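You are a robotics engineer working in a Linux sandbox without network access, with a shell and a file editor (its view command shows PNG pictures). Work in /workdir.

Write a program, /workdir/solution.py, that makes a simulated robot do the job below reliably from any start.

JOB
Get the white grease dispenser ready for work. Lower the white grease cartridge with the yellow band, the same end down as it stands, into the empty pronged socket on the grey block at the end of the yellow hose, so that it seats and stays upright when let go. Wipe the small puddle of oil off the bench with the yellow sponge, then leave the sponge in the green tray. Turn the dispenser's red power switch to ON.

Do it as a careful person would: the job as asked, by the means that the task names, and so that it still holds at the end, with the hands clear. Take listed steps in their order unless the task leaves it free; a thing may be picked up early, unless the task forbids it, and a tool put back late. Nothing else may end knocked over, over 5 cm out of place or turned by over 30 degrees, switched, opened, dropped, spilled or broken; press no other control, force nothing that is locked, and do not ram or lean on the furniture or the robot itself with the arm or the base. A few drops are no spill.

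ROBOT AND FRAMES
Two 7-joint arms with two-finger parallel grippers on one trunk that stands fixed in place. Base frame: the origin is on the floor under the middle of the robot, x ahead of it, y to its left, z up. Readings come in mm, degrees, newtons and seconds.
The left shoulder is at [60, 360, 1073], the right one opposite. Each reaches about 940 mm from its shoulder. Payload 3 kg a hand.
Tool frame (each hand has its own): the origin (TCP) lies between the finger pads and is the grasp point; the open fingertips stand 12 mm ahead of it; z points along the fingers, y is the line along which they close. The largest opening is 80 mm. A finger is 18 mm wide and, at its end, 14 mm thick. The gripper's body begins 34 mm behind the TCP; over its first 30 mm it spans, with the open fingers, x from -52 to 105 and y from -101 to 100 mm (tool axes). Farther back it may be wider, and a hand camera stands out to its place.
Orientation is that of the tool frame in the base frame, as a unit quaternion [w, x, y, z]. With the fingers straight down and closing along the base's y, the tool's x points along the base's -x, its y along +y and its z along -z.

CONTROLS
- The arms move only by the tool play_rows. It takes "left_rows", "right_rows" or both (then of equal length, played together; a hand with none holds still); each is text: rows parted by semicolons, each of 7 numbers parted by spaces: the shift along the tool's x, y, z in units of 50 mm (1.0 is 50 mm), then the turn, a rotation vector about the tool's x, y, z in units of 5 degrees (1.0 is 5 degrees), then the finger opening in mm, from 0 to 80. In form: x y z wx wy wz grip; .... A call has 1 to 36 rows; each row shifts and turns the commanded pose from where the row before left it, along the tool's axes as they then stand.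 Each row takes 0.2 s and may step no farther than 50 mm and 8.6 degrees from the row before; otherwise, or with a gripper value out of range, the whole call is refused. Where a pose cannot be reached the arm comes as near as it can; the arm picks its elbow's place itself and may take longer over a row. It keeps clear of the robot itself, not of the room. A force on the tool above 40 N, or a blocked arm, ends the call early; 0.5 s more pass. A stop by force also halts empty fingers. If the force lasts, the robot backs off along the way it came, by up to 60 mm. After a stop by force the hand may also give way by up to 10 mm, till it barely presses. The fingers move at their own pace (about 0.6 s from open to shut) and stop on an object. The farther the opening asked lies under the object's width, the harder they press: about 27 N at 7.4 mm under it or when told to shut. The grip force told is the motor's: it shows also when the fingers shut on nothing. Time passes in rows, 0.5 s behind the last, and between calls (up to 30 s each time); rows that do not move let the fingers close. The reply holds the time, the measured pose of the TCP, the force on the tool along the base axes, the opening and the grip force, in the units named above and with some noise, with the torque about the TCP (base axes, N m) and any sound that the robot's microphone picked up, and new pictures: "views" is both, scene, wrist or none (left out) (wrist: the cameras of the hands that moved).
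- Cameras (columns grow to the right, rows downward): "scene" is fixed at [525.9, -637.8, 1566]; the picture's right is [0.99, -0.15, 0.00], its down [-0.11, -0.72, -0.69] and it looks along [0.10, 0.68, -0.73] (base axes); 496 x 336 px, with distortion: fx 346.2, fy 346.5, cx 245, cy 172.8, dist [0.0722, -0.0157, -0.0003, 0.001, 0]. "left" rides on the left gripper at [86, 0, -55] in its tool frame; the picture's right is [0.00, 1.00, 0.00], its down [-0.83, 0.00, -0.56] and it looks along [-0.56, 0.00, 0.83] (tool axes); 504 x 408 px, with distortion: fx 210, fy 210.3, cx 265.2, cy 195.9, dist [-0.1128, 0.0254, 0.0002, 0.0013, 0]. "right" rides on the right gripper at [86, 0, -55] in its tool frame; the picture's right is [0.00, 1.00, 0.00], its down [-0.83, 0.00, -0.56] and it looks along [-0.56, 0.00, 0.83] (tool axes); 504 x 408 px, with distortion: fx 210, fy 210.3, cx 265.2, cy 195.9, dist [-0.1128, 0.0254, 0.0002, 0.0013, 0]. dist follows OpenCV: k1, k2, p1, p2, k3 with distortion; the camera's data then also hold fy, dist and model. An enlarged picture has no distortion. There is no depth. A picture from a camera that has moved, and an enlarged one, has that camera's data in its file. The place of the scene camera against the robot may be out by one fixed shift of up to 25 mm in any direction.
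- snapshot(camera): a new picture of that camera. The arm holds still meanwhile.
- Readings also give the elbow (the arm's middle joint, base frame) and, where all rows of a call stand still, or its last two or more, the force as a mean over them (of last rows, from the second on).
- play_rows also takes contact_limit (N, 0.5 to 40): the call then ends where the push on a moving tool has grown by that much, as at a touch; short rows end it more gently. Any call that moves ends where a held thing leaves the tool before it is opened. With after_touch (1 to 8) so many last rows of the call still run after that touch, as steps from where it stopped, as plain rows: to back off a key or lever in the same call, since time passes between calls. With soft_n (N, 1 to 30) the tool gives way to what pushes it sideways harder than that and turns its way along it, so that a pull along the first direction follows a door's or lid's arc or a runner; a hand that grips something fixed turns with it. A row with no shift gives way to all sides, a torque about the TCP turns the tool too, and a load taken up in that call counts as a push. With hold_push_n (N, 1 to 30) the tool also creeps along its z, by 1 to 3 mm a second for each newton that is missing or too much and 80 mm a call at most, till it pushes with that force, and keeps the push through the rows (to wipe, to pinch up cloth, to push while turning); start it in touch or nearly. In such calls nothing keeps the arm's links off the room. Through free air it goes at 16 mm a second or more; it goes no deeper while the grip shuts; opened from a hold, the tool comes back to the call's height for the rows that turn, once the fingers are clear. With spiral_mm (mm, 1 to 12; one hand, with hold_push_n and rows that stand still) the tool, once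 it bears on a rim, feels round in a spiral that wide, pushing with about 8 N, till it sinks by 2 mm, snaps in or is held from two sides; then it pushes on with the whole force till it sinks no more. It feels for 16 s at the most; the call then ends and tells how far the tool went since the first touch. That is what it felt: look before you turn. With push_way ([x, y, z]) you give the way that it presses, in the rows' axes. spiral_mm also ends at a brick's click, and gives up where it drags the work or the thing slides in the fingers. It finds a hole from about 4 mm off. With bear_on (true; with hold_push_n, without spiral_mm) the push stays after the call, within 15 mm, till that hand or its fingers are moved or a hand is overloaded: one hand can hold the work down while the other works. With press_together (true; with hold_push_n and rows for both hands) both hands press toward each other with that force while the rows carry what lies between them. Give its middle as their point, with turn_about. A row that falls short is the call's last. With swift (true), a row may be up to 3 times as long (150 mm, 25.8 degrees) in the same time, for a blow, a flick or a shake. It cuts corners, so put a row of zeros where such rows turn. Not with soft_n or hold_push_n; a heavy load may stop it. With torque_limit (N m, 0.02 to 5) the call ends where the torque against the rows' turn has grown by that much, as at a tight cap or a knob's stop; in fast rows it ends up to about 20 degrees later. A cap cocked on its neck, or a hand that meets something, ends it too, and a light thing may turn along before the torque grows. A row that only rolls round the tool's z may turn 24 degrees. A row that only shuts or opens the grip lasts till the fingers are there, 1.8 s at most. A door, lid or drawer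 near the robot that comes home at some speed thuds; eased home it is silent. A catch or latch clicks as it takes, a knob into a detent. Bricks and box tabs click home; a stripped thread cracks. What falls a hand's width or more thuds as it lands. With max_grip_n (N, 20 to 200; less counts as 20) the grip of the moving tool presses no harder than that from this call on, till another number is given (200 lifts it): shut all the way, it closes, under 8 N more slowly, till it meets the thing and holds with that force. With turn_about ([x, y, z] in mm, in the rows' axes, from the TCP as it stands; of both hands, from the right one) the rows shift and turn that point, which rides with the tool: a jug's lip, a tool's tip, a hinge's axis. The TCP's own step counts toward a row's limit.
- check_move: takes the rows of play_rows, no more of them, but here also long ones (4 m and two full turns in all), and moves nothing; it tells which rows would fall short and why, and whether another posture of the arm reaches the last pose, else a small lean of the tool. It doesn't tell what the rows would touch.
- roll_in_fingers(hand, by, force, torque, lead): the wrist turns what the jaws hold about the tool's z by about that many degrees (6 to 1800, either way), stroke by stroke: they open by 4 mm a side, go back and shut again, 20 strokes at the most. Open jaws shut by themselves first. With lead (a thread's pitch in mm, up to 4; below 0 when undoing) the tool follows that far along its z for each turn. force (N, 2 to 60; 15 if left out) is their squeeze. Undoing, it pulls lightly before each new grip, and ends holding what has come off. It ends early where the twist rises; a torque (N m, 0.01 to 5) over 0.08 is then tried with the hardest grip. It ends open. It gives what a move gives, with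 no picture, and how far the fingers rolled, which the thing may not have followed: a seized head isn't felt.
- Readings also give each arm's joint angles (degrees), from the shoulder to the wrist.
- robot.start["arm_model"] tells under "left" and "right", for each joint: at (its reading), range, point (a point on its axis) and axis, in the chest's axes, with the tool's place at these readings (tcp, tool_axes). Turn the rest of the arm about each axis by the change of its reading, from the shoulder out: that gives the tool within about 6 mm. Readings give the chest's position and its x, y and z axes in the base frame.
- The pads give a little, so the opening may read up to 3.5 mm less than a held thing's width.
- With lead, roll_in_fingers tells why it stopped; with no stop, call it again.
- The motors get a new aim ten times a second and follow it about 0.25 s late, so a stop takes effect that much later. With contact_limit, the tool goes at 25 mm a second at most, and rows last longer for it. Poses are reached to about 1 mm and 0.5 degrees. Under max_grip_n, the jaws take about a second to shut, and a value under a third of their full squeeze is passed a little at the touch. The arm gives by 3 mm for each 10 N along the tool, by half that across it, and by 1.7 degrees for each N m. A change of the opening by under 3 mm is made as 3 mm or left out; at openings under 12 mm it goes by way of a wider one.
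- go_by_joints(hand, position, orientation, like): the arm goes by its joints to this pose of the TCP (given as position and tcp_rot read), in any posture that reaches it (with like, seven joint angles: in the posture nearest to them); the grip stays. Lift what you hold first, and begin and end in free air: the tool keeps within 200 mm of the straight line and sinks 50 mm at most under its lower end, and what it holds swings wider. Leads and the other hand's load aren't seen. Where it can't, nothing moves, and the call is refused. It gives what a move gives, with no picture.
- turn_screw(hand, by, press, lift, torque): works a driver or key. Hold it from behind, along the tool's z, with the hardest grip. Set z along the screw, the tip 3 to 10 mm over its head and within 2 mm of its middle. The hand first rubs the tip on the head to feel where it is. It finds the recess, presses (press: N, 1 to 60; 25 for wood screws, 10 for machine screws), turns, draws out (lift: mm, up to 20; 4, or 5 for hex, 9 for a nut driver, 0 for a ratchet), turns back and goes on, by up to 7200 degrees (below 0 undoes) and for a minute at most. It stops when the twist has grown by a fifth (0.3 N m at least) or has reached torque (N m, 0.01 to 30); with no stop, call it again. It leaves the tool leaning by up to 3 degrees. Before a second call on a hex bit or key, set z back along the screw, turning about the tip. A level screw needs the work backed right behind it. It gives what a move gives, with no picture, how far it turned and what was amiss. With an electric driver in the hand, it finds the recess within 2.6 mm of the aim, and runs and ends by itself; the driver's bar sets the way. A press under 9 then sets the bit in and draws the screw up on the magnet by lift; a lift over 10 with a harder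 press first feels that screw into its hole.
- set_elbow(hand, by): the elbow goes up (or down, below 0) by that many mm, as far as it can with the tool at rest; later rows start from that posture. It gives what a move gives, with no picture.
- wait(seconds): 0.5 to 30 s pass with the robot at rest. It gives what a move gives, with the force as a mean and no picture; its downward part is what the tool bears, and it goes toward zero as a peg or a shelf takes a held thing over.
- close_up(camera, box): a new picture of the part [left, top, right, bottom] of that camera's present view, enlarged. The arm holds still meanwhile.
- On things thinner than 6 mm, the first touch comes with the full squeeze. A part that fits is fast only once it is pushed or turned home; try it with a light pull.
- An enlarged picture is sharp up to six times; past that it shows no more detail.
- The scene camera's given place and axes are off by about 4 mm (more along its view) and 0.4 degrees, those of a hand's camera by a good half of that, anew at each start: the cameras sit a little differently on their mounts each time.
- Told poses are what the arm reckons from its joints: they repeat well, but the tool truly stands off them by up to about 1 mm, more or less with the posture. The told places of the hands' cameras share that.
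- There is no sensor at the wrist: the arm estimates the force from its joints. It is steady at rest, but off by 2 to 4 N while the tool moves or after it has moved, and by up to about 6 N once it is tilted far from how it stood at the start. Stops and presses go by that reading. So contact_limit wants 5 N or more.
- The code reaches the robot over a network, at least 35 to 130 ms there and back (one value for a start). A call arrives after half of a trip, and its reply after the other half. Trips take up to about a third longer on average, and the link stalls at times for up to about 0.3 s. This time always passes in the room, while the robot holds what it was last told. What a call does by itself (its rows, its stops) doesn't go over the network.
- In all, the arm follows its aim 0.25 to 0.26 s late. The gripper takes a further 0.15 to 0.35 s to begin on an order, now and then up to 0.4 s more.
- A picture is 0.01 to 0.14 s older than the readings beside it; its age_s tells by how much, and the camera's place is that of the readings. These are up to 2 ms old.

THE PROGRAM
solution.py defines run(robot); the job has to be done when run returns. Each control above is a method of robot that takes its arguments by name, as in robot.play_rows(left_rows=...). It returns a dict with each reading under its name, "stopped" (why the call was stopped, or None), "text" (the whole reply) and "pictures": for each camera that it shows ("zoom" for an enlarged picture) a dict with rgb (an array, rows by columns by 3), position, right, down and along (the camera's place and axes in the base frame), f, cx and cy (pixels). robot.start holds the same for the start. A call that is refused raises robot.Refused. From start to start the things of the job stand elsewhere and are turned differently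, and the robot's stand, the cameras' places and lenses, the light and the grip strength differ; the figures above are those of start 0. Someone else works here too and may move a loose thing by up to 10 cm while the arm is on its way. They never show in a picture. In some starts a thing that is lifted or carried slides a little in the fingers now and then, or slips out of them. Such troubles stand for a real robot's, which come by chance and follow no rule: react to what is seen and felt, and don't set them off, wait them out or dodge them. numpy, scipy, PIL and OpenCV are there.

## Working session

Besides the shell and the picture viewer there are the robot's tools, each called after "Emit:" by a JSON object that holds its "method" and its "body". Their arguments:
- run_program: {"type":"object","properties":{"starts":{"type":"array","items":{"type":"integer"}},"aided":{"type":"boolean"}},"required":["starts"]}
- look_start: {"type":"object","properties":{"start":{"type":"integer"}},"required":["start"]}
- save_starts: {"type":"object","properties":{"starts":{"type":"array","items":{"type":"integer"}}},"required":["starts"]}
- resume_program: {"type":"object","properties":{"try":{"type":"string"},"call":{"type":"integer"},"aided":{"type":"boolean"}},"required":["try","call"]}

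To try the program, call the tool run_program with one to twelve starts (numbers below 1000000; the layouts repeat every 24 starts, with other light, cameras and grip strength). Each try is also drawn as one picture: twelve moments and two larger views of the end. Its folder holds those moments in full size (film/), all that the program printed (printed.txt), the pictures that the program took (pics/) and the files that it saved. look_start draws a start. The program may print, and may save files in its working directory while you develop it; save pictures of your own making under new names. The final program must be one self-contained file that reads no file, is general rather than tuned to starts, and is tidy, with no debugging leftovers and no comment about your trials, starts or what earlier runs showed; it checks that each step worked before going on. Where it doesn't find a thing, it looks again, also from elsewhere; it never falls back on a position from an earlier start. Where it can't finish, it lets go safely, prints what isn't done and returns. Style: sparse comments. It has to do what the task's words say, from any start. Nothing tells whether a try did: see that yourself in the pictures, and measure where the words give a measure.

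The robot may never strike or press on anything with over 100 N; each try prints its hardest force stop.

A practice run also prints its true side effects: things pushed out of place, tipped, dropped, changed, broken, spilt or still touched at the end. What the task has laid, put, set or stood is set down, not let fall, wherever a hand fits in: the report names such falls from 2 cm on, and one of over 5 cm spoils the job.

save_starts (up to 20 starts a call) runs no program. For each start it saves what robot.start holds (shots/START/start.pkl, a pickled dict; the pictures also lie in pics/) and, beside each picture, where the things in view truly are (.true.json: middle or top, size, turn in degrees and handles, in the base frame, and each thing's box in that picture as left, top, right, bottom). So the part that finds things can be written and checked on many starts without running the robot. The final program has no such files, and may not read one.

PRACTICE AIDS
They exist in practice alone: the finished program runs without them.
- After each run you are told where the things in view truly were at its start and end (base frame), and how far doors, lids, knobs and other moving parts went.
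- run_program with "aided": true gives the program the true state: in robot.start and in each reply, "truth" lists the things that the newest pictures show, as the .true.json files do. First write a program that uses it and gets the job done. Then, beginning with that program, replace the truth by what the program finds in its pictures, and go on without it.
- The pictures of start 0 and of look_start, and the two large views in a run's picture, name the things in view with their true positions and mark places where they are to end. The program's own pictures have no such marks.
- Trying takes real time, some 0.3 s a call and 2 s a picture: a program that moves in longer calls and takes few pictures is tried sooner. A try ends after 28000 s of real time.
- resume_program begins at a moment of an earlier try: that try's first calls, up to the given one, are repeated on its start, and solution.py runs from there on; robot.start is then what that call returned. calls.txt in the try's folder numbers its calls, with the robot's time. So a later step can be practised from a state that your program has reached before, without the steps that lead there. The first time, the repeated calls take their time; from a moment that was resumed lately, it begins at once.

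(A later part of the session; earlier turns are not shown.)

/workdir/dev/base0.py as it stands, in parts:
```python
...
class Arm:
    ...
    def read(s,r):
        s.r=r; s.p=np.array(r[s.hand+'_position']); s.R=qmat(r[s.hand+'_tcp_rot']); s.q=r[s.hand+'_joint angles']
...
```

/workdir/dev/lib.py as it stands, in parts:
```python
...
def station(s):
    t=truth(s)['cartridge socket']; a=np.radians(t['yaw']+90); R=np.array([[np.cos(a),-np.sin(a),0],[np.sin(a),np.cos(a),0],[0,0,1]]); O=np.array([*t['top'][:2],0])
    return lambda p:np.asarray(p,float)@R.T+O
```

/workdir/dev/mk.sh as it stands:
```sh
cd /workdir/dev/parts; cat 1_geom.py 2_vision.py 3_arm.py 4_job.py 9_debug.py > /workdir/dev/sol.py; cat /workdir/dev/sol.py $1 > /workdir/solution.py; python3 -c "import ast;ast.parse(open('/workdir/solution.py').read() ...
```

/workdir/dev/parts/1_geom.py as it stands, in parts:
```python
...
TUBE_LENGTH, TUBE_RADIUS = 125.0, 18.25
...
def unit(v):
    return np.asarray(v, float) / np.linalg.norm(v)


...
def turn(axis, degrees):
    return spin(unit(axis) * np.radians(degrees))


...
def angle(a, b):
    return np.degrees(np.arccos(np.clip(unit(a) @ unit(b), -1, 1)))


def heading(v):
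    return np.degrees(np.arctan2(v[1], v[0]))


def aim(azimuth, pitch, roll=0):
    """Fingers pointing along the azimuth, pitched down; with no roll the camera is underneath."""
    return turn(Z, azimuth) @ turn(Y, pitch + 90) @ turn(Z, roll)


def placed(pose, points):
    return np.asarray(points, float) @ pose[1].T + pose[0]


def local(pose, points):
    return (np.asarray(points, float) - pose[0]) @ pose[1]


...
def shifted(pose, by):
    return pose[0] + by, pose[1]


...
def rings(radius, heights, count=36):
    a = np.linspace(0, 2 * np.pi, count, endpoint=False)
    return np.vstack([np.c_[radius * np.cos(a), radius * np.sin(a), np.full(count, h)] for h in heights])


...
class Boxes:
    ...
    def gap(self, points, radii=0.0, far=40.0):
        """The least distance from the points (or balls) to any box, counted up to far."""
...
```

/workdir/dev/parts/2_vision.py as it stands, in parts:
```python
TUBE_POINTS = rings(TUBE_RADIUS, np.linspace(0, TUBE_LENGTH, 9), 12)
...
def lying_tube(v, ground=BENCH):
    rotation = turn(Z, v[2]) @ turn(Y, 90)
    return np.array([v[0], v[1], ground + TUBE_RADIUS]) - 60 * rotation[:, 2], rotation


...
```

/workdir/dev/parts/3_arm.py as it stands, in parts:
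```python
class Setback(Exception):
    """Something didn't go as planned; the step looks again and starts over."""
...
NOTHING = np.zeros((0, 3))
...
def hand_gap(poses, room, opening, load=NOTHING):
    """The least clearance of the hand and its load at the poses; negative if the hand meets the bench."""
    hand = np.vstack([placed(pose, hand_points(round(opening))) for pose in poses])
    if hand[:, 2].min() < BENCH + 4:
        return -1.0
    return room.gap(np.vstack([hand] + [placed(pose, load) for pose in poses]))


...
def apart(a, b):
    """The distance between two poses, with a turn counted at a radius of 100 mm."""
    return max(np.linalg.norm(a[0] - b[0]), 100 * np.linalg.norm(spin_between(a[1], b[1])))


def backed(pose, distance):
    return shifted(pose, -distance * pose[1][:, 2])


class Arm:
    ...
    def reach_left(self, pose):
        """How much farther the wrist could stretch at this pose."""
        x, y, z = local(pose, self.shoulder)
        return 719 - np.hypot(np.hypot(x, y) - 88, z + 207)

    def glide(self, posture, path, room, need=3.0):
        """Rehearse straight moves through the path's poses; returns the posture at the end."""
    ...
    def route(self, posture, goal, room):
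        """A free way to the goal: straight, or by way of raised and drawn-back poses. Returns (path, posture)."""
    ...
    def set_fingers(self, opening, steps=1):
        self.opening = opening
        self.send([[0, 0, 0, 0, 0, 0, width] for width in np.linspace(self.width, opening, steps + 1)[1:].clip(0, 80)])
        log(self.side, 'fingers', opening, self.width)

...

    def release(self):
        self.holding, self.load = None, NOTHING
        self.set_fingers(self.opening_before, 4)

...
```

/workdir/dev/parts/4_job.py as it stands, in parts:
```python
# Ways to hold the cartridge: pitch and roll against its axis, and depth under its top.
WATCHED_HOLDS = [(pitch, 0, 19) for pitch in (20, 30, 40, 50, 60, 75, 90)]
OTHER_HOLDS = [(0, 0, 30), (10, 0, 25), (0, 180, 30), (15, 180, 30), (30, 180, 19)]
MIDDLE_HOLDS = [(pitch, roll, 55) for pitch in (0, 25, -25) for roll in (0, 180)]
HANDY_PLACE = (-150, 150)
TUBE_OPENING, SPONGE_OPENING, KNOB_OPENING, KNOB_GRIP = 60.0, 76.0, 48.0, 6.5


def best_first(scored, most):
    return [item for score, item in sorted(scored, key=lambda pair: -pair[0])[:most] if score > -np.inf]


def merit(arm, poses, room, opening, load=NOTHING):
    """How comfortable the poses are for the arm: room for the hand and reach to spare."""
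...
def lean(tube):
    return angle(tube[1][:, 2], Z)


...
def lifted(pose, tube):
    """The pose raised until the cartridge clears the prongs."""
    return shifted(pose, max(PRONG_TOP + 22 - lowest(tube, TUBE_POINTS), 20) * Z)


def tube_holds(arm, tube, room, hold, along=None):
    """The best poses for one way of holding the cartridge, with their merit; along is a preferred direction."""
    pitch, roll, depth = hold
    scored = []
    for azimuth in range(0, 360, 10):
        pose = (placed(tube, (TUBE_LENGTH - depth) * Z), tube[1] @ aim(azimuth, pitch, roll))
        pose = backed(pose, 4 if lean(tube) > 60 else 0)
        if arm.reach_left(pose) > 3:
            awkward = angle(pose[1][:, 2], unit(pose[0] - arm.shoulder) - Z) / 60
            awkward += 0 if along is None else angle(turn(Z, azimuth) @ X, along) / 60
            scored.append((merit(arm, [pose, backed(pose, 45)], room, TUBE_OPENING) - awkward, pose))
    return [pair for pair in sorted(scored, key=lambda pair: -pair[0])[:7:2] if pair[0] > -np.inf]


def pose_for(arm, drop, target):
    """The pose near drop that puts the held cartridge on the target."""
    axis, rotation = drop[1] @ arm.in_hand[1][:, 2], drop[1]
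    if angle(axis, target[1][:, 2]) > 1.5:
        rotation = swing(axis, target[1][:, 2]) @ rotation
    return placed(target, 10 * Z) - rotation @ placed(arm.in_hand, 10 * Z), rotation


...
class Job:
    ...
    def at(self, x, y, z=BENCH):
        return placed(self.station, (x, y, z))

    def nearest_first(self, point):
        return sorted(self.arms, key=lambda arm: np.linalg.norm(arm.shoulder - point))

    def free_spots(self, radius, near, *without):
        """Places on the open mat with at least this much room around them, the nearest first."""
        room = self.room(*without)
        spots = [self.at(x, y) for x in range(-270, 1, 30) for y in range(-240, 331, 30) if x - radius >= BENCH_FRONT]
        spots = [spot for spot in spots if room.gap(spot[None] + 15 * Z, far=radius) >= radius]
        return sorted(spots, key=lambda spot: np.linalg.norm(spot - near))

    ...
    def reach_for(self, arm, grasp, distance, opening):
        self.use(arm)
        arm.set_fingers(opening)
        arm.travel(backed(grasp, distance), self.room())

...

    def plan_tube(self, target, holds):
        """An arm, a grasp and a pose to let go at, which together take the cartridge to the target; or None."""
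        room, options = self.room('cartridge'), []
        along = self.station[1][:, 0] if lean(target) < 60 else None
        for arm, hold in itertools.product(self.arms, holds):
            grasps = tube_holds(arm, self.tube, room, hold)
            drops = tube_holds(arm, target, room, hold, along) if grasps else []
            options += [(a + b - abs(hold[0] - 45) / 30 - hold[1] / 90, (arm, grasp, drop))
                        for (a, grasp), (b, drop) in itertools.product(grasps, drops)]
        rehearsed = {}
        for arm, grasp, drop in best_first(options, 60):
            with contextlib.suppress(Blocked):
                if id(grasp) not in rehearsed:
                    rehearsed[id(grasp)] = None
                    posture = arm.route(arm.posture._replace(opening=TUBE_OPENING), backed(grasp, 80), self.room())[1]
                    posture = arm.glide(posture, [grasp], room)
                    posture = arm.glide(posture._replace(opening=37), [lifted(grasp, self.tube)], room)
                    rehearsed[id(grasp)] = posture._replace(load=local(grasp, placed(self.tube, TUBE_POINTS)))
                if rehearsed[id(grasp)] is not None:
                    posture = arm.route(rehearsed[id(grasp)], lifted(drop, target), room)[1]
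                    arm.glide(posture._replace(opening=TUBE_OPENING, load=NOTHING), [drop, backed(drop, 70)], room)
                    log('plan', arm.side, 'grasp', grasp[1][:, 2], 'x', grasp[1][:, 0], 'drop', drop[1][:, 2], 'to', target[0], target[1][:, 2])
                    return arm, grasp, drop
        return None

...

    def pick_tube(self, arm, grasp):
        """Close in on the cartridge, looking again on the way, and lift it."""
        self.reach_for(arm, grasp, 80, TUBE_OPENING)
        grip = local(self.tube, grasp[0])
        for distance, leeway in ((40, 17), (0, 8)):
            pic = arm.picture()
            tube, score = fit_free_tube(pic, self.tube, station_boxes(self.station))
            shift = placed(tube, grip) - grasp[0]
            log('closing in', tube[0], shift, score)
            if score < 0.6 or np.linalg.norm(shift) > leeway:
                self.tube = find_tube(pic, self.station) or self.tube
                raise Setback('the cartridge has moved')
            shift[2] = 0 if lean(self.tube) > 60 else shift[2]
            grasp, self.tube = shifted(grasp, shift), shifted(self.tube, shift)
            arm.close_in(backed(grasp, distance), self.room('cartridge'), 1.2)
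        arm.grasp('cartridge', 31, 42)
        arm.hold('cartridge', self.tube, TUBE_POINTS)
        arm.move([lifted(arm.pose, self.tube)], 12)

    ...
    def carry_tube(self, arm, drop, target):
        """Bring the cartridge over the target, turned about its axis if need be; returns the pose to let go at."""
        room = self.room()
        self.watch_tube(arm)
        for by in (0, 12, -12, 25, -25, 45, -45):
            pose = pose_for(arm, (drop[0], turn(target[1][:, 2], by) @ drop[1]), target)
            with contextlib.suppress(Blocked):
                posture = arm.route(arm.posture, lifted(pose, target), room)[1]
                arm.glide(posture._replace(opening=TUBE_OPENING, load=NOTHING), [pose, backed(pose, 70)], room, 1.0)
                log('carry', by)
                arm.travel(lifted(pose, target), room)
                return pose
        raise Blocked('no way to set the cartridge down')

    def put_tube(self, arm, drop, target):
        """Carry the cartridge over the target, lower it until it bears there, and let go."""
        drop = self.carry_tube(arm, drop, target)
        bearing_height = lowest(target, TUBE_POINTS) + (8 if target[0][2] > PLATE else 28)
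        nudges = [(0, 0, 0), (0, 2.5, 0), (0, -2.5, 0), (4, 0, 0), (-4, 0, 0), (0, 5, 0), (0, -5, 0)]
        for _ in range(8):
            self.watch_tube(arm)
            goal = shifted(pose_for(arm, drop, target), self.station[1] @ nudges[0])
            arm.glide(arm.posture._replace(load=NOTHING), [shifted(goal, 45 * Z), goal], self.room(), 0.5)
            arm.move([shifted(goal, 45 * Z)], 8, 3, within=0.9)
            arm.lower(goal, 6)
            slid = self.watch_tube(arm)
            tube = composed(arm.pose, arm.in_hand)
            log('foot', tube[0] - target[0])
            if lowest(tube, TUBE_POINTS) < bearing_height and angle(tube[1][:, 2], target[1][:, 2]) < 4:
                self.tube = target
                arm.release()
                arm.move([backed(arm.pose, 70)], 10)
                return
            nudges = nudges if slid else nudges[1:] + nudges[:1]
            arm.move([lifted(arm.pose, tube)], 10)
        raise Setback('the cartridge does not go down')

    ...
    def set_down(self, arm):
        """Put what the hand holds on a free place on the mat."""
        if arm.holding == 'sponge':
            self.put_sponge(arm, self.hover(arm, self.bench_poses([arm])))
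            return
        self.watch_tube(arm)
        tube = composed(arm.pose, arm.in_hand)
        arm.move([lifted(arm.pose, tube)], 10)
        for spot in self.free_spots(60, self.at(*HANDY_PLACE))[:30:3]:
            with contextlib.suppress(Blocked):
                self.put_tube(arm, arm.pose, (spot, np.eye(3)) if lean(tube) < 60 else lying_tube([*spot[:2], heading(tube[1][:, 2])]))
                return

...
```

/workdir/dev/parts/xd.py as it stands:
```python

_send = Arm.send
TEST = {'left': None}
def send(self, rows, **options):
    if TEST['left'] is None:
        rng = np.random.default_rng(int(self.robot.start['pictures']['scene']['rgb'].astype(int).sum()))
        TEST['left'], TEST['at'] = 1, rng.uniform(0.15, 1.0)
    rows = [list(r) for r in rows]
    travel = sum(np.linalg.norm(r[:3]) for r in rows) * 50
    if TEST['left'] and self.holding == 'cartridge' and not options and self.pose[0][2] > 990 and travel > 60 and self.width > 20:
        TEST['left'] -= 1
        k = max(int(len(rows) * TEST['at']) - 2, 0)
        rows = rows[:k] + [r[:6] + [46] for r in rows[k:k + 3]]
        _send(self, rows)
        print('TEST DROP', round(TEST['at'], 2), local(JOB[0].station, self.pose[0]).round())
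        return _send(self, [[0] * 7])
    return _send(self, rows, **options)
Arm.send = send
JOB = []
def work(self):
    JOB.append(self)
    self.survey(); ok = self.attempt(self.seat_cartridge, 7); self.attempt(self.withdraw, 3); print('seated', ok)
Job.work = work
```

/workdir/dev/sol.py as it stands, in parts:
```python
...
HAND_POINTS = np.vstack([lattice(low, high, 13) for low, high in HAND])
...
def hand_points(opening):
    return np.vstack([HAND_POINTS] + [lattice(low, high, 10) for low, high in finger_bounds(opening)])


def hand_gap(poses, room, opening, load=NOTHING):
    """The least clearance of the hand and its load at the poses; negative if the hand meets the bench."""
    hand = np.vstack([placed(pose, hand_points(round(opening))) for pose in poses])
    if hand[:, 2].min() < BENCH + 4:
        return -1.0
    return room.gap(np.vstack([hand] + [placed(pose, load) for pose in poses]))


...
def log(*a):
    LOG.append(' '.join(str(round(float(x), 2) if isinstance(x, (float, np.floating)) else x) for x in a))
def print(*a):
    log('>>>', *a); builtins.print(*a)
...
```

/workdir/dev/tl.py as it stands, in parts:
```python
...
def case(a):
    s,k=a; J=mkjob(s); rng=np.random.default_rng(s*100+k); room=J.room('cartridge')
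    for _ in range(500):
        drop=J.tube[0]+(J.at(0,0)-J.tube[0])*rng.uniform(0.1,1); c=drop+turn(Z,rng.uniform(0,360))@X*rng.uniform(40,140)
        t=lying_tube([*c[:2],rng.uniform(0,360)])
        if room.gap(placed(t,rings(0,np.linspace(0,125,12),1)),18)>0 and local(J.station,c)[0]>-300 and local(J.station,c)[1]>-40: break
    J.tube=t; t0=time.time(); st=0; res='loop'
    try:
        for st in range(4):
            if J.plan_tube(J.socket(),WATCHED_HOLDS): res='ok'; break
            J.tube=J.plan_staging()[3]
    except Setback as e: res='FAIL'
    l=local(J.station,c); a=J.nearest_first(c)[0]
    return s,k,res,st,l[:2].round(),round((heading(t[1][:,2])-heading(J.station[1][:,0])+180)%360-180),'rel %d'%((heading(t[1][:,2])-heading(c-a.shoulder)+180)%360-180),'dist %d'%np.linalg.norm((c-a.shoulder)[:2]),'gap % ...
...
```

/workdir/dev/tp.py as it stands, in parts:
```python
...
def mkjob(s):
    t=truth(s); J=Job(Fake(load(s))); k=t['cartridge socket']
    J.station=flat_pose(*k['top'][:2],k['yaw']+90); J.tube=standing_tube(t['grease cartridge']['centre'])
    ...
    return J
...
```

```bash
cd /workdir/dev; cp -r parts parts_v2; python3 - <<'E'
p='parts/4_job.py'; s=open(p).read()
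old=s[:s.index("def best_first")]
new='''# Ways to hold the cartridge: pitch and roll against its axis, and depth under its top.
SEATING_HOLDS = [(pitch, 0, 19) for pitch in (20, 30, 40, 50, 60, 75, 90)]
STANDING_HOLDS = SEATING_HOLDS + [(0, 0, 30), (10, 0, 25), (0, 180, 30), (15, 180, 30), (30, 180, 19)]
LYING_HOLDS = [(pitch, roll, depth) for pitch, depth in ((0, 15), (0, 38), (0, 62), (0, 86), (0, 110), (17, 62), (-17, 62),
                                                         (17, 15), (-17, 110), (32, 15), (-32, 110), (50, 15), (-50, 110))
               for roll in (0, 180)]
HANDY_PLACE = (-150, 150)
SPONGE_OPENING, KNOB_OPENING, KNOB_GRIP = 76.0, 48.0, 6.5


'''
s=s.replace(old,new)
old=s[s.index("def tube_holds"):s.index("def pose_for")]
new='''def lies(tube):
    return lean(tube) > 60


def tube_opening(tube):
    return 48.0 if lies(tube) else 60.0


def tube_holds(arm, tube, room, hold, along=None):
    """The best poses for one way of holding the cartridge, with their merit; along is a preferred direction."""
    pitch, roll, depth = hold
    scored = []
    for azimuth in (0, 7, -7, 14, -14) if lies(tube) else range(0, 360, 10):
        pose = (placed(tube, (TUBE_LENGTH - depth) * Z), tube[1] @ aim(azimuth, pitch, roll))
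        pose = shifted(pose, 5 * Z if lies(tube) else 0)
        if arm.reach_left(pose) > 3:
            awkward = abs(azimuth) / 5 if lies(tube) else angle(pose[1][:, 2], unit(pose[0] - arm.shoulder) - Z) / 60
            awkward += 0 if along is None else angle(turn(Z, azimuth) @ X, along) / 60
            scored.append((merit(arm, [pose, backed(pose, 45)], room, tube_opening(tube)) - awkward, pose))
    return [pair for pair in sorted(scored, key=lambda pair: -pair[0])[:7:2] if pair[0] > -np.inf]


'''
s=s.replace(old,new)
old=s[s.index("    def plan_tube"):s.index("    def pick_tube")]
new='''    def tube_grasps(self, holds):
        """The grasps that an arm can get to and lift the cartridge by, with its posture after the lift."""
        room, found = self.room('cartridge'), []
        for arm, hold in itertools.product(self.arms, holds):
            for score, grasp in tube_holds(arm, self.tube, room, hold):
                found.append((score, arm, hold, grasp))
        return found

    def plan_tube(self, target, holds):
        """An arm, a grasp and a pose to let go at, which together take the cartridge to the target; or None."""
        room, options = self.room('cartridge'), []
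        along = None if lies(target) else self.station[1][:, 0]
        for arm, hold in itertools.product(self.arms, holds):
            grasps = tube_holds(arm, self.tube, room, hold)
            drops = tube_holds(arm, target, room, hold, along) if grasps else []
            oddness = abs(hold[2] - TUBE_LENGTH / 2) / 30 if lies(target) else abs(hold[0] - 45) / 30 + hold[1] / 90
            options += [(a + b - oddness, (arm, grasp, drop)) for (a, grasp), (b, drop) in itertools.product(grasps, drops)]
        rehearsed = {}
        for arm, grasp, drop in best_first(options, 60):
            with contextlib.suppress(Blocked):
                if id(grasp) not in rehearsed:
                    rehearsed[id(grasp)] = None
                    posture = arm.posture._replace(opening=tube_opening(self.tube))
                    posture = arm.glide(arm.route(posture, backed(grasp, 80), self.room())[1], [grasp], room)
                    posture = arm.glide(posture._replace(opening=37), [lifted(grasp, self.tube)], room)
                    rehearsed[id(grasp)] = posture._replace(load=local(grasp, placed(self.tube, TUBE_POINTS)))
                if rehearsed[id(grasp)] is not None:
                    posture = arm.route(rehearsed[id(grasp)], lifted(drop, target), room)[1]
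                    arm.glide(posture._replace(opening=tube_opening(target), load=NOTHING), [drop, backed(drop, 70)], room)
                    log('plan', arm.side, 'grasp', grasp[1][:, 2], 'x', grasp[1][:, 0], 'drop', drop[1][:, 2], 'to', target[0], target[1][:, 2])
                    return arm, grasp, drop
        return None

    def plan_staging(self):
        """A handier place for a cartridge that no grasp takes straight to the socket, and the plan to get it there."""
        spots = self.free_spots(75, self.at(*HANDY_PLACE), 'cartridge')[:13:4]
        targets = [((spot, np.eye(3)), STANDING_HOLDS) for spot in spots]
        for aside, spot in itertools.product((90, -90, 45, -45, 0, 135, -135, 180) if lies(self.tube) else (), spots):
            bearing = heading(spot - self.nearest_first(spot)[0].shoulder) + aside
            targets.append((lying_tube([*spot[:2], bearing]), LYING_HOLDS))
        for target, holds in targets:
            plan = apart(target, self.tube) > 40 and self.plan_tube(target, holds)
            if plan:
                return *plan, target
        raise Setback('no grasp reaches the cartridge')

'''
s=s.replace(old,new)
s=s.replace(s[s.index("    def tube_grasps"):s.index("    def plan_tube")],"")
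s=s.replace("WATCHED_HOLDS","SEATING_HOLDS").replace("self.reach_for(arm, grasp, 80, TUBE_OPENING)","self.reach_for(arm, grasp, 80, tube_opening(self.tube))")
s=s.replace("opening=TUBE_OPENING, load=NOTHING), [pose,","opening=tube_opening(target), load=NOTHING), [pose,")
s=s.replace("0 if lean(self.tube) > 60 else shift[2]","0 if lies(self.tube) else shift[2]")
s=s.replace("(spot, np.eye(3)) if lean(tube) < 60 else lying_tube([*spot[:2], heading(tube[1][:, 2])]))","lying_tube([*spot[:2], heading(tube[1][:, 2])]) if lies(tube) else (spot, np.eye(3)))")
s=s.replace("""                self.tube = target
                arm.release()
""","""                self.tube = target
                arm.release(tube_opening(target))
""")
open(p,'w').write(s)
p='parts/3_arm.py'; s=open(p).read()
s=s.replace("BENCH + 4:","BENCH + 2:")
s=s.replace("""    def release(self):
        self.holding, self.load = None, NOTHING
        self.set_fingers(self.opening_before, 4)""","""    def release(self, opening=None):
        self.holding, self.load = None, NOTHING
        self.set_fingers(opening or self.opening_before, 4)""")
open(p,'w').write(s)
E
grep -n 'TUBE_OPENING\|lean(.*60' parts/*.py; sed -i 's/WATCHED_HOLDS/SEATING_HOLDS/' tl.py tp.py; sh mk.sh; time N=2 python3 tl.py 6
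```

```text
parts/4_job.py:42:    return lean(tube) > 60
0 5 FAIL 0 [84. 35.] -56 rel -43 dist 937 gap 6 1s
1 4 FAIL 0 [ 88. 250.] 157 rel 143 dist 698 gap 27 2s
2 3 FAIL 0 [ 57. 132.] -113 rel -103 dist 951 gap 19 0s
2 4 FAIL 0 [ -6. 187.] 60 rel 66 dist 880 gap 67 0s
2 5 FAIL 0 [  7. 141.] 69 rel 78 dist 900 gap 33 0s
4 0 FAIL 0 [ 17. 207.] 130 rel 132 dist 847 gap 51 10s
5 4 FAIL 0 [112. 200.] -102 rel -96 dist 946 gap 57 0s
6 0 FAIL 0 [ 39. 182.] -43 rel -31 dist 883 gap 83 1s
6 1 FAIL 0 [89. 41.] -75 rel -56 dist 967 gap 19 0s
6 2 FAIL 0 [16. 85.] -165 rel -147 dist 885 gap 5 1s
8 0 FAIL 0 [77. 78.] -98 rel -84 dist 932 gap 2 0s
9 0 FAIL 0 [102. 212.] 58 rel 63 dist 936 gap 42 0s
10 3 FAIL 0 [30. 88.] -173 rel -162 dist 874 gap 17 1s
11 1 FAIL 0 [94. 71.] -38 rel -23 dist 951 gap 31 1s
11 2 FAIL 0 [ 53. 114.] 110 rel 121 dist 901 gap 10 1s
16 2 FAIL 0 [33. 95.] 175 rel -176 dist 925 gap 30 1s
16 3 FAIL 0 [ 79. 195.] -6 rel -2 dist 960 gap 99 0s
20 1 FAIL 0 [-34. 232.] -14 rel -12 dist 795 gap 56 1s
21 0 FAIL 0 [ 92. 144.] -158 rel -151 dist 927 gap 57 1s
21 2 FAIL 0 [157. 224.] -105 rel -103 dist 987 gap 33 0s
21 3 FAIL 0 [-10.  95.] 11 rel 20 dist 833 gap 24 1s
21 4 FAIL 0 [116. 172.] -6 rel -1 dist 948 gap 99 3s
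22 1 FAIL 0 [ 14. 135.] -109 rel -97 dist 859 gap 22 0s
Counter({('ok', 0): 52, ('ok', 1): 35, ('ok', 2): 33, ('FAIL', 0): 23, ('ok', 3): 1}) 13
real	1m39.313s
user	3m1.601s
sys	0m14.917s
```

```bash
cd /workdir/dev; cat > td.py <<'E'
from tp import *
def mk(s,k):
    J=mkjob(s); rng=np.random.default_rng(s*100+k); room=J.room('cartridge')
    for _ in range(500):
        drop=J.tube[0]+(J.at(0,0)-J.tube[0])*rng.uniform(0.1,1); c=drop+turn(Z,rng.uniform(0,360))@X*rng.uniform(40,140)
        t=lying_tube([*c[:2],rng.uniform(0,360)])
        if room.gap(placed(t,rings(0,np.linspace(0,125,12),1)),18)>0 and local(J.station,c)[0]>-300 and local(J.station,c)[1]>-40: break
    J.tube=t; return J
if __name__=='__main__':
  for a in sys.argv[1:]:
    J=mk(*map(int,a.split('.'))); room=J.room('cartridge'); arm=J.arms[0]; builtins.print('==',a)
    for hold in LYING_HOLDS:
        pitch,roll,depth=hold; out=[]
        for az in (0,14,-14):
            pose=shifted((placed(J.tube,(125-depth)*Z),J.tube[1]@aim(az,pitch,roll)),5*Z)
            r=arm.reach_left(pose)
            if r<3: continue
            g=hand_gap([pose,backed(pose,45)],room,48); res=''
            if g>=4:
                try:
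                    st='route'; p=arm.route(arm.posture._replace(opening=48),backed(pose,80),J.room())[1]
                    st='down'; p=arm.glide(p,[pose],room); st='lift'; p=arm.glide(p._replace(opening=37),[lifted(pose,J.tube)],room); res='OK'
                except Blocked as e: res=st+':'+str(e)
            if g!=-1: out.append(f'az{az} r{r:.0f} g{g:.0f} {res}')
        if out: builtins.print(hold,' | '.join(out))
E
python3 td.py 6.0 20.1 16.3 21.4 4.0 10.3 21.3 1.4 | cut -c1-150; python3 - <<'E'
import sys; sys.path.insert(0,'/workdir/dev')
from tp import *
for h in LYING_HOLDS:
    pose=((125-h[2])*Z-5*X,aim(0,h[0],h[1])); P=placed(pose,hand_points(48)); P=placed(pose,HAND_POINTS)
    d=np.hypot(np.maximum(np.hypot(P[:,0],P[:,1])-18.25,0),np.maximum(np.maximum(-P[:,2],P[:,2]-125),0)).min()
    builtins.print(h,'self %.0f bench %.0f'%(d,18.25-placed(pose,hand_points(48))[:,0].max()),end='; ')
E
```

```text
== 6.0
(-17, 0, 110) az0 r6 g0 
(-17, 180, 110) az0 r6 g0 
(-32, 0, 110) az0 r36 g0 
(-32, 180, 110) az0 r36 g0 
(-50, 180, 110) az0 r57 g0 
== 20.1
(0, 0, 62) az0 r8 g0  | az14 r17 g0 
(0, 180, 62) az0 r8 g0  | az14 r17 g0 
(0, 0, 86) az0 r31 g0  | az14 r41 g0  | az-14 r18 g0 
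(0, 180, 86) az0 r31 g0  | az14 r41 g0  | az-14 r18 g0 
(0, 0, 110) az0 r55 g0  | az14 r64 g0  | az-14 r41 g0 
(0, 180, 110) az0 r55 g0  | az14 r64 g0  | az-14 r41 g0 
(-17, 0, 62) az0 r61 g0 
(-17, 180, 62) az0 r61 g0 
(-17, 0, 110) az0 r107 g0 
(-17, 180, 110) az0 r107 g0 
(-32, 0, 110) az0 r140 g0 
(-32, 180, 110) az0 r140 g0 
(-50, 180, 110) az0 r157 g0 
== 16.3
== 21.4
(-50, 180, 110) az0 r11 g29 route:no free way
== 4.0
(0, 0, 15) az-14 r27 g0 
(0, 180, 15) az-14 r27 g0 
(0, 0, 38) az-14 r11 g17 route:no free way
(0, 180, 38) az-14 r11 g9 down:no room for the arm
(17, 0, 15) az0 r26 g0 
(17, 180, 15) az0 r26 g0 
(32, 0, 15) az0 r49 g0 
(32, 180, 15) az0 r49 g0 
(50, 0, 15) az0 r65 g0 
== 10.3
(17, 0, 15) az0 r32 g0 
(17, 180, 15) az0 r32 g0 
(32, 0, 15) az0 r65 g0 
(32, 180, 15) az0 r65 g0 
(50, 0, 15) az0 r84 g0 
== 21.3
(0, 0, 86) az-14 r9 g3 
(0, 180, 86) az-14 r9 g3 
(0, 0, 110) az0 r15 g0  | az-14 r31 g3 
(0, 180, 110) az0 r15 g0  | az-14 r31 g3 
(-17, 0, 62) az0 r21 g0 
(-17, 180, 62) az0 r21 g0 
(-17, 0, 110) az0 r65 g0 
(-17, 180, 110) az0 r65 g0 
(-32, 0, 110) az0 r98 g0 
(-32, 180, 110) az0 r98 g0 
(-50, 180, 110) az0 r117 g0 
== 1.4
(0, 0, 15) az0 r148 g0  | az14 r115 g0  | az-14 r176 g0 
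(0, 180, 15) az0 r148 g0  | az14 r115 g0  | az-14 r176 g0 
(0, 0, 38) az0 r130 g0  | az14 r98 g0  | az-14 r157 g0 
(0, 180, 38) az0 r130 g0  | az14 r98 g0  | az-14 r157 g0 
(0, 0, 62) az0 r111 g0  | az14 r79 g0  | az-14 r137 g0 
(0, 180, 62) az0 r111 g0  | az14 r79 g0  | az-14 r137 g0 
(0, 0, 86) az0 r91 g0  | az14 r61 g0  | az-14 r117 g0 
(0, 180, 86) az0 r91 g0  | az14 r61 g0  | az-14 r117 g0 
(0, 0, 110) az0 r71 g0  | az14 r42 g0  | az-14 r97 g0 
(0, 180, 110) az0 r71 g0  | az14 r42 g0  | az-14 r97 g0 
(17, 0, 62) az0 r154 g0 
(17, 180, 62) az0 r154 g0 
(-17, 0, 62) az0 r59 g0 
(-17, 180, 62) az0 r59 g0 
(17, 0, 15) az0 r190 g0 
(17, 180, 15) az0 r190 g0 
(-17, 0, 110) az0 r18 g0 
(-17, 180, 110) az0 r18 g0 
(32, 0, 15) az0 r217 g0 
(32, 180, 15) az0 r217 g0 
(50, 0, 15) az0 r234 g0 
(0, 0, 15) self 21 bench 11; (0, 180, 15) self 21 bench 11; (0, 0, 38) self 21 bench 11; (0, 180, 38) self 21 bench 11; (0, 0, 62) self 21 bench 11; (0, 180, 62) self 21 bench 11; (0, 0, 86) self 21 bench 11; (0, 180, 86) self 21 bench 11; (0, 0, 110) self 21 bench 11; (0, 180, 110) self 21 bench 11; (17, 0, 62) self 12 bench 9; (17, 180, 62) self 13 bench 9; (-17, 0, 62) self 13 bench 9; (-17, 180, 62) self 12 bench 9; (17, 0, 15) self 17 bench 9; (17, 180, 15) self 17 bench 9; (-17, 0, 110) self 17 bench 9; (-17, 180, 110) self 17 bench 9; (32, 0, 15) self 16 bench 8; (32, 180, 15) self 16 bench 8; (-32, 0, 110) self 16 bench 8; (-32, 180, 110) self 16 bench 8; (50, 0, 15) self 14 bench 8; (50, 180, 15) self 14 bench -24; (-50, 0, 110) self 14 bench -24; (-50, 180, 110) self 14 bench 8; 
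```

```bash
cd /workdir/dev; sed -i 's/rng.uniform(0.15, 1.0)/rng.uniform(0.5, 0.9)/' parts/xd.py; sh mk.sh xd.py; python3 tp.py | cut -c1-130
```

```text
0 left az -10 pitch 50 drop az -30 gap 40 27 reach 162 51 | wipe [25, 0] tray [0, 18] right stroke 33 5.38 52.0 0.8s
1 left az 120 pitch 50 drop az -35 gap 18 35 reach 223 308 | wipe [25, 0] tray [18, 0] left stroke 33 5.38 52.0 2.6s
2 left az 30 pitch 30 drop az -20 gap 23 33 reach 156 10 | wipe [25, 0] tray [0, 14] right stroke 33 5.38 52.0 1.4s
3 left az -10 pitch 40 drop az -30 gap 40 38 reach 233 34 | wipe [25, 25] tray [0, 18] right stroke 33 5.38 52.0 1.0s
4 left az 40 pitch 50 drop az -30 gap 39 27 reach 110 51 | wipe [25, 0] tray [0, 18] right stroke 33 5.38 52.0 0.8s
5 left az 30 pitch 50 drop az -30 gap 27 27 reach 50 37 | wipe [25, 25] tray [0, 10] right stroke 33 5.38 52.0 0.8s
6 left az -10 pitch 40 drop az -30 gap 32 38 reach 208 33 | wipe [25, 25] tray [0, 18] right stroke 33 5.38 52.0 1.0s
7 left az 0 pitch 50 drop az -30 gap 40 27 reach 262 51 | wipe [18, 0] tray [18, 18] right stroke 33 5.38 52.0 0.9s
8 left az -10 pitch 50 drop az -30 gap 40 27 reach 85 37 | wipe [25, 25] tray [18, 18] right stroke 33 5.38 52.0 1.0s
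9 left az 10 pitch 40 drop az -30 gap 26 38 reach 116 51 | wipe [25, 25] tray [0, 12] right stroke 33 5.38 52.0 0.9s
10 left az 10 pitch 50 drop az -30 gap 30 27 reach 203 51 | wipe [25, 0] tray [0, 18] right stroke 33 5.38 52.0 0.8s
11 left az -10 pitch 50 drop az -30 gap 40 27 reach 230 37 | wipe [25, 25] tray [0, 15] right stroke 33 5.38 52.0 0.9s
12 left az -20 pitch 50 drop az -30 gap 40 27 reach 218 37 | wipe [25, 25] tray [0, 10] right stroke 33 5.38 52.0 0.9s
13 left az -10 pitch 50 drop az -30 gap 40 27 reach 175 66 | wipe [25, 25] tray [0, 18] right stroke 33 5.38 52.0 1.1s
14 left az 120 pitch 60 drop az -35 gap 17 24 reach 309 317 | wipe [25, 0] tray [18, 0] left stroke 33 5.38 52.0 3.6s
15 left az -10 pitch 50 drop az -30 gap 40 27 reach 236 37 | wipe [25, 25] tray [18, 18] right stroke 33 5.38 52.0 1.0s
16 left az -10 pitch 30 drop az -20 gap 40 33 reach 73 24 | wipe [25, 0] tray [0, 5] right stroke 33 5.38 52.0 0.6s
17 left az -10 pitch 50 drop az -30 gap 40 27 reach 256 37 | wipe [25, 25] tray [0, 16] right stroke 33 5.38 52.0 0.9s
18 left az 0 pitch 50 drop az -30 gap 40 27 reach 219 51 | wipe [25, 0] tray [18, 18] right stroke 33 5.38 52.0 0.9s
19 left az -10 pitch 40 drop az -30 gap 40 38 reach 265 33 | wipe [25, 25] tray [0, 18] right stroke 33 5.38 52.0 1.0s
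20 left az 10 pitch 50 drop az -30 gap 25 27 reach 200 52 | wipe [25, 0] tray [0, 8] right stroke 33 5.38 52.0 0.8s
21 left az 50 pitch 30 drop az -20 gap 8 33 reach 25 72 | wipe [25, 0] tray [18, 18] right stroke 33 5.38 52.0 1.1s
22 left az -10 pitch 50 drop az -30 gap 40 27 reach 314 37 | wipe [25, 25] tray [0, 11] right stroke 33 5.38 52.0 0.9s
23 left az -20 pitch 40 drop az -30 gap 29 38 reach 191 33 | wipe [25, 25] tray [0, 9] right stroke 33 5.38 52.0 1.0s
```

Emit:
{"method": "run_program", "body": {"starts": [128,136,137,138,139,140,141,142]}}

```text
start 128: the program ran to its end; ended at 142 s after 98 calls; force stops 0; side effects: none; picture: runs/018_start128/film.png
truly, at the start (base frame, mm): grease cartridge middle [874.0, 185.0, 882.0], turned 99.0 degrees; cartridge socket top [890.0, 65.0, 860.0], turned -90.0 degrees; sponge middle [670.0, 180.0, 835.0]; parts tray middle [674.0, -117.0, 845.0], turned 176.0 degrees; grease dispenser power switch middle [795.0, -256.0, 905.0], turned to 0.0 degrees (shut 0.0, open 90.0); grease dispenser grease nozzle middle [890.0, -80.0, 1025.0], slid to -0.0 (shut 0.0, open 77.0); solder pot power switch middle [795.0, 470.0, 905.0], turned to 0.0 degrees (shut 0.0, open 90.0); grease dispenser dose button middle [801.0, -344.0, 905.0], slid to -0.0 (shut 0.0, open 2.0); coil bench right drawer middle [709.0, -220.0, 721.0], slid to 0.0 (shut 0.0, open 336.0)
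truly, at the end (base frame, mm): grease cartridge middle [889.0, 67.0, 922.0], turned -25.0 degrees; cartridge socket top [890.0, 65.0, 860.0], turned -90.0 degrees; sponge middle [670.0, 180.0, 835.0]; parts tray middle [674.0, -117.0, 845.0], turned 176.0 degrees; grease dispenser power switch middle [795.0, -256.0, 905.0], turned to 0.0 degrees (shut 0.0, open 90.0)
truly, parts that move: grease dispenser power switch turns from 0 (shut) to 90 (open) degrees: 0 at the start, 0 to 0 on the way, 0 at the end; grease dispenser grease nozzle slides from 0 (shut) to 77 (open) mm: -0 at the start, -0 to -0 on the way, -0 at the end; solder pot power switch turns from 0 (shut) to 90 (open) degrees: 0 at the start, 0 to 0 on the way, 0 at the end; grease dispenser dose button slides from 0 (shut) to 2 (open) mm: -0 at the start, -0 to -0 on the way, -0 at the end; coil bench right drawer slides from 0 (shut) to 336 (open) mm: 0 at the start, 0 to 0 on the way, 0 at the end
TEST DROP 0.51 [  -4.   42. 1020.]
seat_cartridge: the cartridge slipped out of the fingers
seat_cartridge: the cartridge slipped out of the fingers
seat_cartridge: the cartridge slipped out of the fingers
seated True

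start 136: the program ran to its end; ended at 362 s after 233 calls; force stops 0; side effects: none; picture: runs/018_start136/film.png
truly, at the start (base frame, mm): grease cartridge middle [913.0, 270.0, 882.0], turned -5.0 degrees; cartridge socket top [940.0, 115.0, 860.0], turned -90.0 degrees; sponge middle [720.0, 230.0, 835.0]; parts tray middle [753.0, -268.0, 845.0], turned -81.0 degrees; grease dispenser power switch middle [845.0, -206.0, 905.0], turned to 0.0 degrees (shut 0.0, open 90.0); grease dispenser dose button middle [851.0, -294.0, 905.0], slid to -0.0 (shut 0.0, open 2.0)
truly, at the end (base frame, mm): grease cartridge middle [931.0, 50.0, 893.0], turned 7.0 degrees; cartridge socket top [940.0, 115.0, 860.0], turned -90.0 degrees; sponge middle [720.0, 230.0, 835.0]; parts tray middle [753.0, -268.0, 845.0], turned -81.0 degrees; grease dispenser power switch middle [845.0, -206.0, 905.0], turned to 0.0 degrees (shut 0.0, open 90.0)
truly, parts that move: grease dispenser power switch turns from 0 (shut) to 90 (open) degrees: 0 at the start, 0 to 0 on the way, 0 at the end; grease dispenser dose button slides from 0 (shut) to 2 (open) mm: -0 at the start, -0 to -0 on the way, -0 at the end; solder pot power switch turns from 0 (shut) to 90 (open) degrees: 0 at the start, 0 to 0 on the way, 0 at the end; grease dispenser grease nozzle slides from 0 (shut) to 77 (open) mm: -0 at the start, -0 to -0 on the way, -0 at the end; coil bench right drawer slides from 0 (shut) to 336 (open) mm: 0 at the start, 0 to 0 on the way, 0 at the end; staking press left button slides from 0 (shut) to 2 (open) mm: -0 at the start, -0 to -0 on the way, -0 at the end
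TEST DROP 0.89 [   2.   -1. 1021.]
seat_cartridge: the cartridge slipped out of the fingers
seat_cartridge: the cartridge is nowhere to be seen
seat_cartridge: the cartridge is nowhere to be seen
seat_cartridge: the cartridge is nowhere to be seen
seat_cartridge: the cartridge is nowhere to be seen
seat_cartridge: the cartridge is nowhere to be seen
seat_cartridge: the cartridge is nowhere to be seen
seated False

start 137: the program ran to its end; ended at 251 s after 146 calls; force stops 0; side effects: none; picture: runs/018_start137/film.png
truly, at the start (base frame, mm): grease cartridge middle [716.0, 277.0, 882.0], turned 25.0 degrees; cartridge socket top [890.0, 65.0, 860.0], turned -90.0 degrees; sponge middle [670.0, 180.0, 835.0]; parts tray middle [681.0, -204.0, 845.0], turned 35.0 degrees; grease dispenser power switch middle [795.0, -256.0, 905.0], turned to 0.0 degrees (shut 0.0, open 90.0); grease dispenser dose button middle [801.0, -344.0, 905.0], slid to -0.0 (shut 0.0, open 2.0); coil bench right drawer middle [709.0, -220.0, 721.0], slid to 0.0 (shut 0.0, open 336.0); solder pot power switch middle [795.0, 470.0, 905.0], turned to 0.0 degrees (shut 0.0, open 90.0)
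truly, at the end (base frame, mm): grease cartridge middle [889.0, 65.0, 923.0], turned -105.0 degrees; cartridge socket top [890.0, 65.0, 860.0], turned -90.0 degrees; sponge middle [670.0, 180.0, 835.0]; parts tray middle [681.0, -204.0, 845.0], turned 35.0 degrees; grease dispenser power switch middle [795.0, -256.0, 905.0], turned to 0.0 degrees (shut 0.0, open 90.0)
truly, parts that move: grease dispenser power switch turns from 0 (shut) to 90 (open) degrees: 0 at the start, 0 to 0 on the way, 0 at the end; grease dispenser dose button slides from 0 (shut) to 2 (open) mm: -0 at the start, -0 to -0 on the way, -0 at the end; coil bench right drawer slides from 0 (shut) to 336 (open) mm: 0 at the start, 0 to 0 on the way, 0 at the end; solder pot power switch turns from 0 (shut) to 90 (open) degrees: 0 at the start, 0 to 0 on the way, 0 at the end; grease dispenser grease nozzle slides from 0 (shut) to 77 (open) mm: -0 at the start, -0 to -0 on the way, -0 at the end
TEST DROP 0.73 [ -39.   50. 1019.]
seat_cartridge: the cartridge slipped out of the fingers
seat_cartridge: the cartridge slipped out of the fingers
seat_cartridge: the cartridge slipped out of the fingers
seat_cartridge: the cartridge slipped out of the fingers
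seat_cartridge: the cartridge slipped out of the fingers
seated True

start 138: the program ran to its end; ended at 60 s after 49 calls; force stops 0; side effects: none; picture: runs/018_start138/film.png
truly, at the start (base frame, mm): grease cartridge middle [758.0, 367.0, 882.0], turned -122.0 degrees; cartridge socket top [890.0, 115.0, 860.0], turned -90.0 degrees; sponge middle [670.0, 230.0, 835.0]; parts tray middle [666.0, -154.0, 845.0], turned 119.0 degrees; grease dispenser power switch middle [795.0, -206.0, 905.0], turned to 0.0 degrees (shut 0.0, open 90.0); grease dispenser dose button middle [801.0, -294.0, 905.0], slid to -0.0 (shut 0.0, open 2.0); grease dispenser grease nozzle middle [890.0, -30.0, 1025.0], slid to -0.0 (shut 0.0, open 77.0); solder pot power switch middle [795.0, 520.0, 905.0], turned to 0.0 degrees (shut 0.0, open 90.0); coil bench right drawer middle [709.0, -170.0, 721.0], slid to 0.0 (shut 0.0, open 336.0)
truly, at the end (base frame, mm): grease cartridge middle [890.0, 114.0, 922.0], turned -162.0 degrees; cartridge socket top [890.0, 115.0, 860.0], turned -90.0 degrees; sponge middle [670.0, 230.0, 835.0]; parts tray middle [666.0, -154.0, 845.0], turned 119.0 degrees; grease dispenser power switch middle [795.0, -206.0, 905.0], turned to 0.0 degrees (shut 0.0, open 90.0)
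truly, parts that move: grease dispenser power switch turns from 0 (shut) to 90 (open) degrees: 0 at the start, 0 to 0 on the way, 0 at the end; grease dispenser dose button slides from 0 (shut) to 2 (open) mm: -0 at the start, -0 to -0 on the way, -0 at the end; grease dispenser grease nozzle slides from 0 (shut) to 77 (open) mm: -0 at the start, -0 to -0 on the way, -0 at the end; solder pot power switch turns from 0 (shut) to 90 (open) degrees: 0 at the start, 0 to 0 on the way, 0 at the end; coil bench right drawer slides from 0 (shut) to 336 (open) mm: 0 at the start, 0 to 0 on the way, 0 at the end
TEST DROP 0.75 [ -31.   59. 1020.]
seat_cartridge: the cartridge slipped out of the fingers
seated True

start 139: the program ran to its end; ended at 85 s after 64 calls; force stops 0; side effects: none; picture: runs/018_start139/film.png
truly, at the start (base frame, mm): grease cartridge middle [718.0, 289.0, 882.0], turned 75.0 degrees; cartridge socket top [890.0, 15.0, 860.0], turned -90.0 degrees; sponge middle [670.0, 130.0, 835.0]; parts tray middle [652.0, -272.0, 845.0], turned -65.0 degrees; grease dispenser power switch middle [795.0, -306.0, 905.0], turned to 0.0 degrees (shut 0.0, open 90.0); grease dispenser dose button middle [801.0, -394.0, 905.0], slid to -0.0 (shut 0.0, open 2.0); grease dispenser grease nozzle middle [890.0, -130.0, 1025.0], slid to -0.0 (shut 0.0, open 77.0); coil bench right drawer middle [709.0, -270.0, 721.0], slid to 0.0 (shut 0.0, open 336.0)
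truly, at the end (base frame, mm): grease cartridge middle [890.0, 16.0, 922.0], turned 53.0 degrees; cartridge socket top [890.0, 15.0, 860.0], turned -90.0 degrees; sponge middle [670.0, 130.0, 835.0]; parts tray middle [652.0, -272.0, 845.0], turned -65.0 degrees; grease dispenser power switch middle [795.0, -306.0, 905.0], turned to 0.0 degrees (shut 0.0, open 90.0)
truly, parts that move: grease dispenser power switch turns from 0 (shut) to 90 (open) degrees: 0 at the start, 0 to 0 on the way, 0 at the end; grease dispenser dose button slides from 0 (shut) to 2 (open) mm: -0 at the start, -0 to -0 on the way, -0 at the end; grease dispenser grease nozzle slides from 0 (shut) to 77 (open) mm: -0 at the start, -0 to -0 on the way, -0 at the end; coil bench right drawer slides from 0 (shut) to 336 (open) mm: 0 at the start, 0 to 0 on the way, 0 at the end; solder pot power switch turns from 0 (shut) to 90 (open) degrees: 0 at the start, 0 to 0 on the way, 0 at the end
TEST DROP 0.78 [ -34.   55. 1021.]
seat_cartridge: the cartridge slipped out of the fingers
seat_cartridge: the cartridge slipped out of the fingers
seated True

start 140: the program ran to its end; ended at 65 s after 48 calls; force stops 0; side effects: none; picture: runs/018_start140/film.png
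truly, at the start (base frame, mm): grease cartridge middle [776.0, 401.0, 882.0], turned 106.0 degrees; cartridge socket top [890.0, 115.0, 860.0], turned -90.0 degrees; sponge middle [670.0, 230.0, 835.0]; parts tray middle [695.0, -246.0, 845.0], turned 118.0 degrees; grease dispenser power switch middle [795.0, -206.0, 905.0], turned to 0.0 degrees (shut 0.0, open 90.0); grease dispenser dose button middle [801.0, -294.0, 905.0], slid to -0.0 (shut 0.0, open 2.0); solder pot power switch middle [795.0, 520.0, 905.0], turned to 0.0 degrees (shut 0.0, open 90.0); grease dispenser grease nozzle middle [890.0, -30.0, 1025.0], slid to -0.0 (shut 0.0, open 77.0)
truly, at the end (base frame, mm): grease cartridge middle [890.0, 113.0, 922.0], turned 59.0 degrees; cartridge socket top [890.0, 115.0, 860.0], turned -90.0 degrees; sponge middle [670.0, 230.0, 835.0]; parts tray middle [695.0, -246.0, 845.0], turned 118.0 degrees; grease dispenser power switch middle [795.0, -206.0, 905.0], turned to 0.0 degrees (shut 0.0, open 90.0)
truly, parts that move: grease dispenser power switch turns from 0 (shut) to 90 (open) degrees: 0 at the start, 0 to 0 on the way, 0 at the end; grease dispenser dose button slides from 0 (shut) to 2 (open) mm: -0 at the start, -0 to -0 on the way, -0 at the end; solder pot power switch turns from 0 (shut) to 90 (open) degrees: 0 at the start, 0 to 0 on the way, 0 at the end; grease dispenser grease nozzle slides from 0 (shut) to 77 (open) mm: -0 at the start, -0 to -0 on the way, -0 at the end; coil bench right drawer slides from 0 (shut) to 336 (open) mm: 0 at the start, 0 to 0 on the way, 0 at the end
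TEST DROP 0.61 [ -41.  100. 1020.]
seat_cartridge: the cartridge slipped out of the fingers
seated True

start 141: the program ran to its end; ended at 71 s after 45 calls; force stops 0; side effects: none; picture: runs/018_start141/film.png
truly, at the start (base frame, mm): grease cartridge middle [935.0, 377.0, 882.0], turned 153.0 degrees; cartridge socket top [890.0, 115.0, 860.0], turned -90.0 degrees; sponge middle [670.0, 230.0, 835.0]; parts tray middle [656.0, -100.0, 845.0], turned -8.0 degrees; grease dispenser power switch middle [795.0, -206.0, 905.0], turned to 0.0 degrees (shut 0.0, open 90.0); solder pot power switch middle [795.0, 520.0, 905.0], turned to 0.0 degrees (shut 0.0, open 90.0); grease dispenser dose button middle [801.0, -294.0, 905.0], slid to -0.0 (shut 0.0, open 2.0); grease dispenser grease nozzle middle [890.0, -30.0, 1025.0], slid to -0.0 (shut 0.0, open 77.0)
truly, at the end (base frame, mm): grease cartridge middle [889.0, 114.0, 922.0], turned 55.0 degrees; cartridge socket top [890.0, 115.0, 860.0], turned -90.0 degrees; sponge middle [670.0, 230.0, 835.0]; parts tray middle [656.0, -100.0, 845.0], turned -8.0 degrees; grease dispenser power switch middle [795.0, -206.0, 905.0], turned to 0.0 degrees (shut 0.0, open 90.0)
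truly, parts that move: grease dispenser power switch turns from 0 (shut) to 90 (open) degrees: 0 at the start, 0 to 0 on the way, 0 at the end; solder pot power switch turns from 0 (shut) to 90 (open) degrees: 0 at the start, 0 to 0 on the way, 0 at the end; grease dispenser dose button slides from 0 (shut) to 2 (open) mm: -0 at the start, -0 to -0 on the way, -0 at the end; grease dispenser grease nozzle slides from 0 (shut) to 77 (open) mm: -0 at the start, -0 to -0 on the way, -0 at the end; coil bench right drawer slides from 0 (shut) to 336 (open) mm: 0 at the start, 0 to 0 on the way, 0 at the end
TEST DROP 0.52 [ -47.  220. 1008.]
seat_cartridge: the cartridge slipped out of the fingers
seated True

start 142: the program ran to its end; ended at 94 s after 60 calls; force stops 0; side effects: none; picture: runs/018_start142/film.png
truly, at the start (base frame, mm): grease cartridge middle [655.0, 263.0, 882.0], turned -64.0 degrees; cartridge socket top [890.0, 65.0, 860.0], turned -90.0 degrees; sponge middle [670.0, 180.0, 835.0]; parts tray middle [692.0, -264.0, 845.0], turned 122.0 degrees; grease dispenser power switch middle [795.0, -256.0, 905.0], turned to 0.0 degrees (shut 0.0, open 90.0); grease dispenser dose button middle [801.0, -344.0, 905.0], slid to -0.0 (shut 0.0, open 2.0); solder pot power switch middle [795.0, 470.0, 905.0], turned to 0.0 degrees (shut 0.0, open 90.0); grease dispenser grease nozzle middle [890.0, -80.0, 1025.0], slid to -0.0 (shut 0.0, open 77.0); coil bench right drawer middle [709.0, -220.0, 721.0], slid to 0.0 (shut 0.0, open 336.0)
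truly, at the end (base frame, mm): grease cartridge middle [813.0, 62.0, 855.0], turned -53.0 degrees; cartridge socket top [890.0, 65.0, 860.0], turned -90.0 degrees; sponge middle [670.0, 180.0, 835.0]; parts tray middle [692.0, -264.0, 845.0], turned 122.0 degrees; grease dispenser power switch middle [795.0, -256.0, 905.0], turned to 0.0 degrees (shut 0.0, open 90.0)
truly, parts that move: grease dispenser power switch turns from 0 (shut) to 90 (open) degrees: 0 at the start, 0 to 0 on the way, 0 at the end; grease dispenser dose button slides from 0 (shut) to 2 (open) mm: -0 at the start, -0 to -0 on the way, -0 at the end; solder pot power switch turns from 0 (shut) to 90 (open) degrees: 0 at the start, 0 to 0 on the way, 0 at the end; grease dispenser grease nozzle slides from 0 (shut) to 77 (open) mm: -0 at the start, -0 to -0 on the way, -0 at the end; coil bench right drawer slides from 0 (shut) to 336 (open) mm: 0 at the start, 0 to 0 on the way, 0 at the end
TEST DROP 0.51 [-108.   92. 1020.]
seat_cartridge: the cartridge slipped out of the fingers
seat_cartridge: the cartridge slipped out of the fingers
seat_cartridge: no grasp reaches the cartridge
seat_cartridge: no grasp reaches the cartridge
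seat_cartridge: no grasp reaches the cartridge
seat_cartridge: no grasp reaches the cartridge
seat_cartridge: no grasp reaches the cartridge
seated False
```

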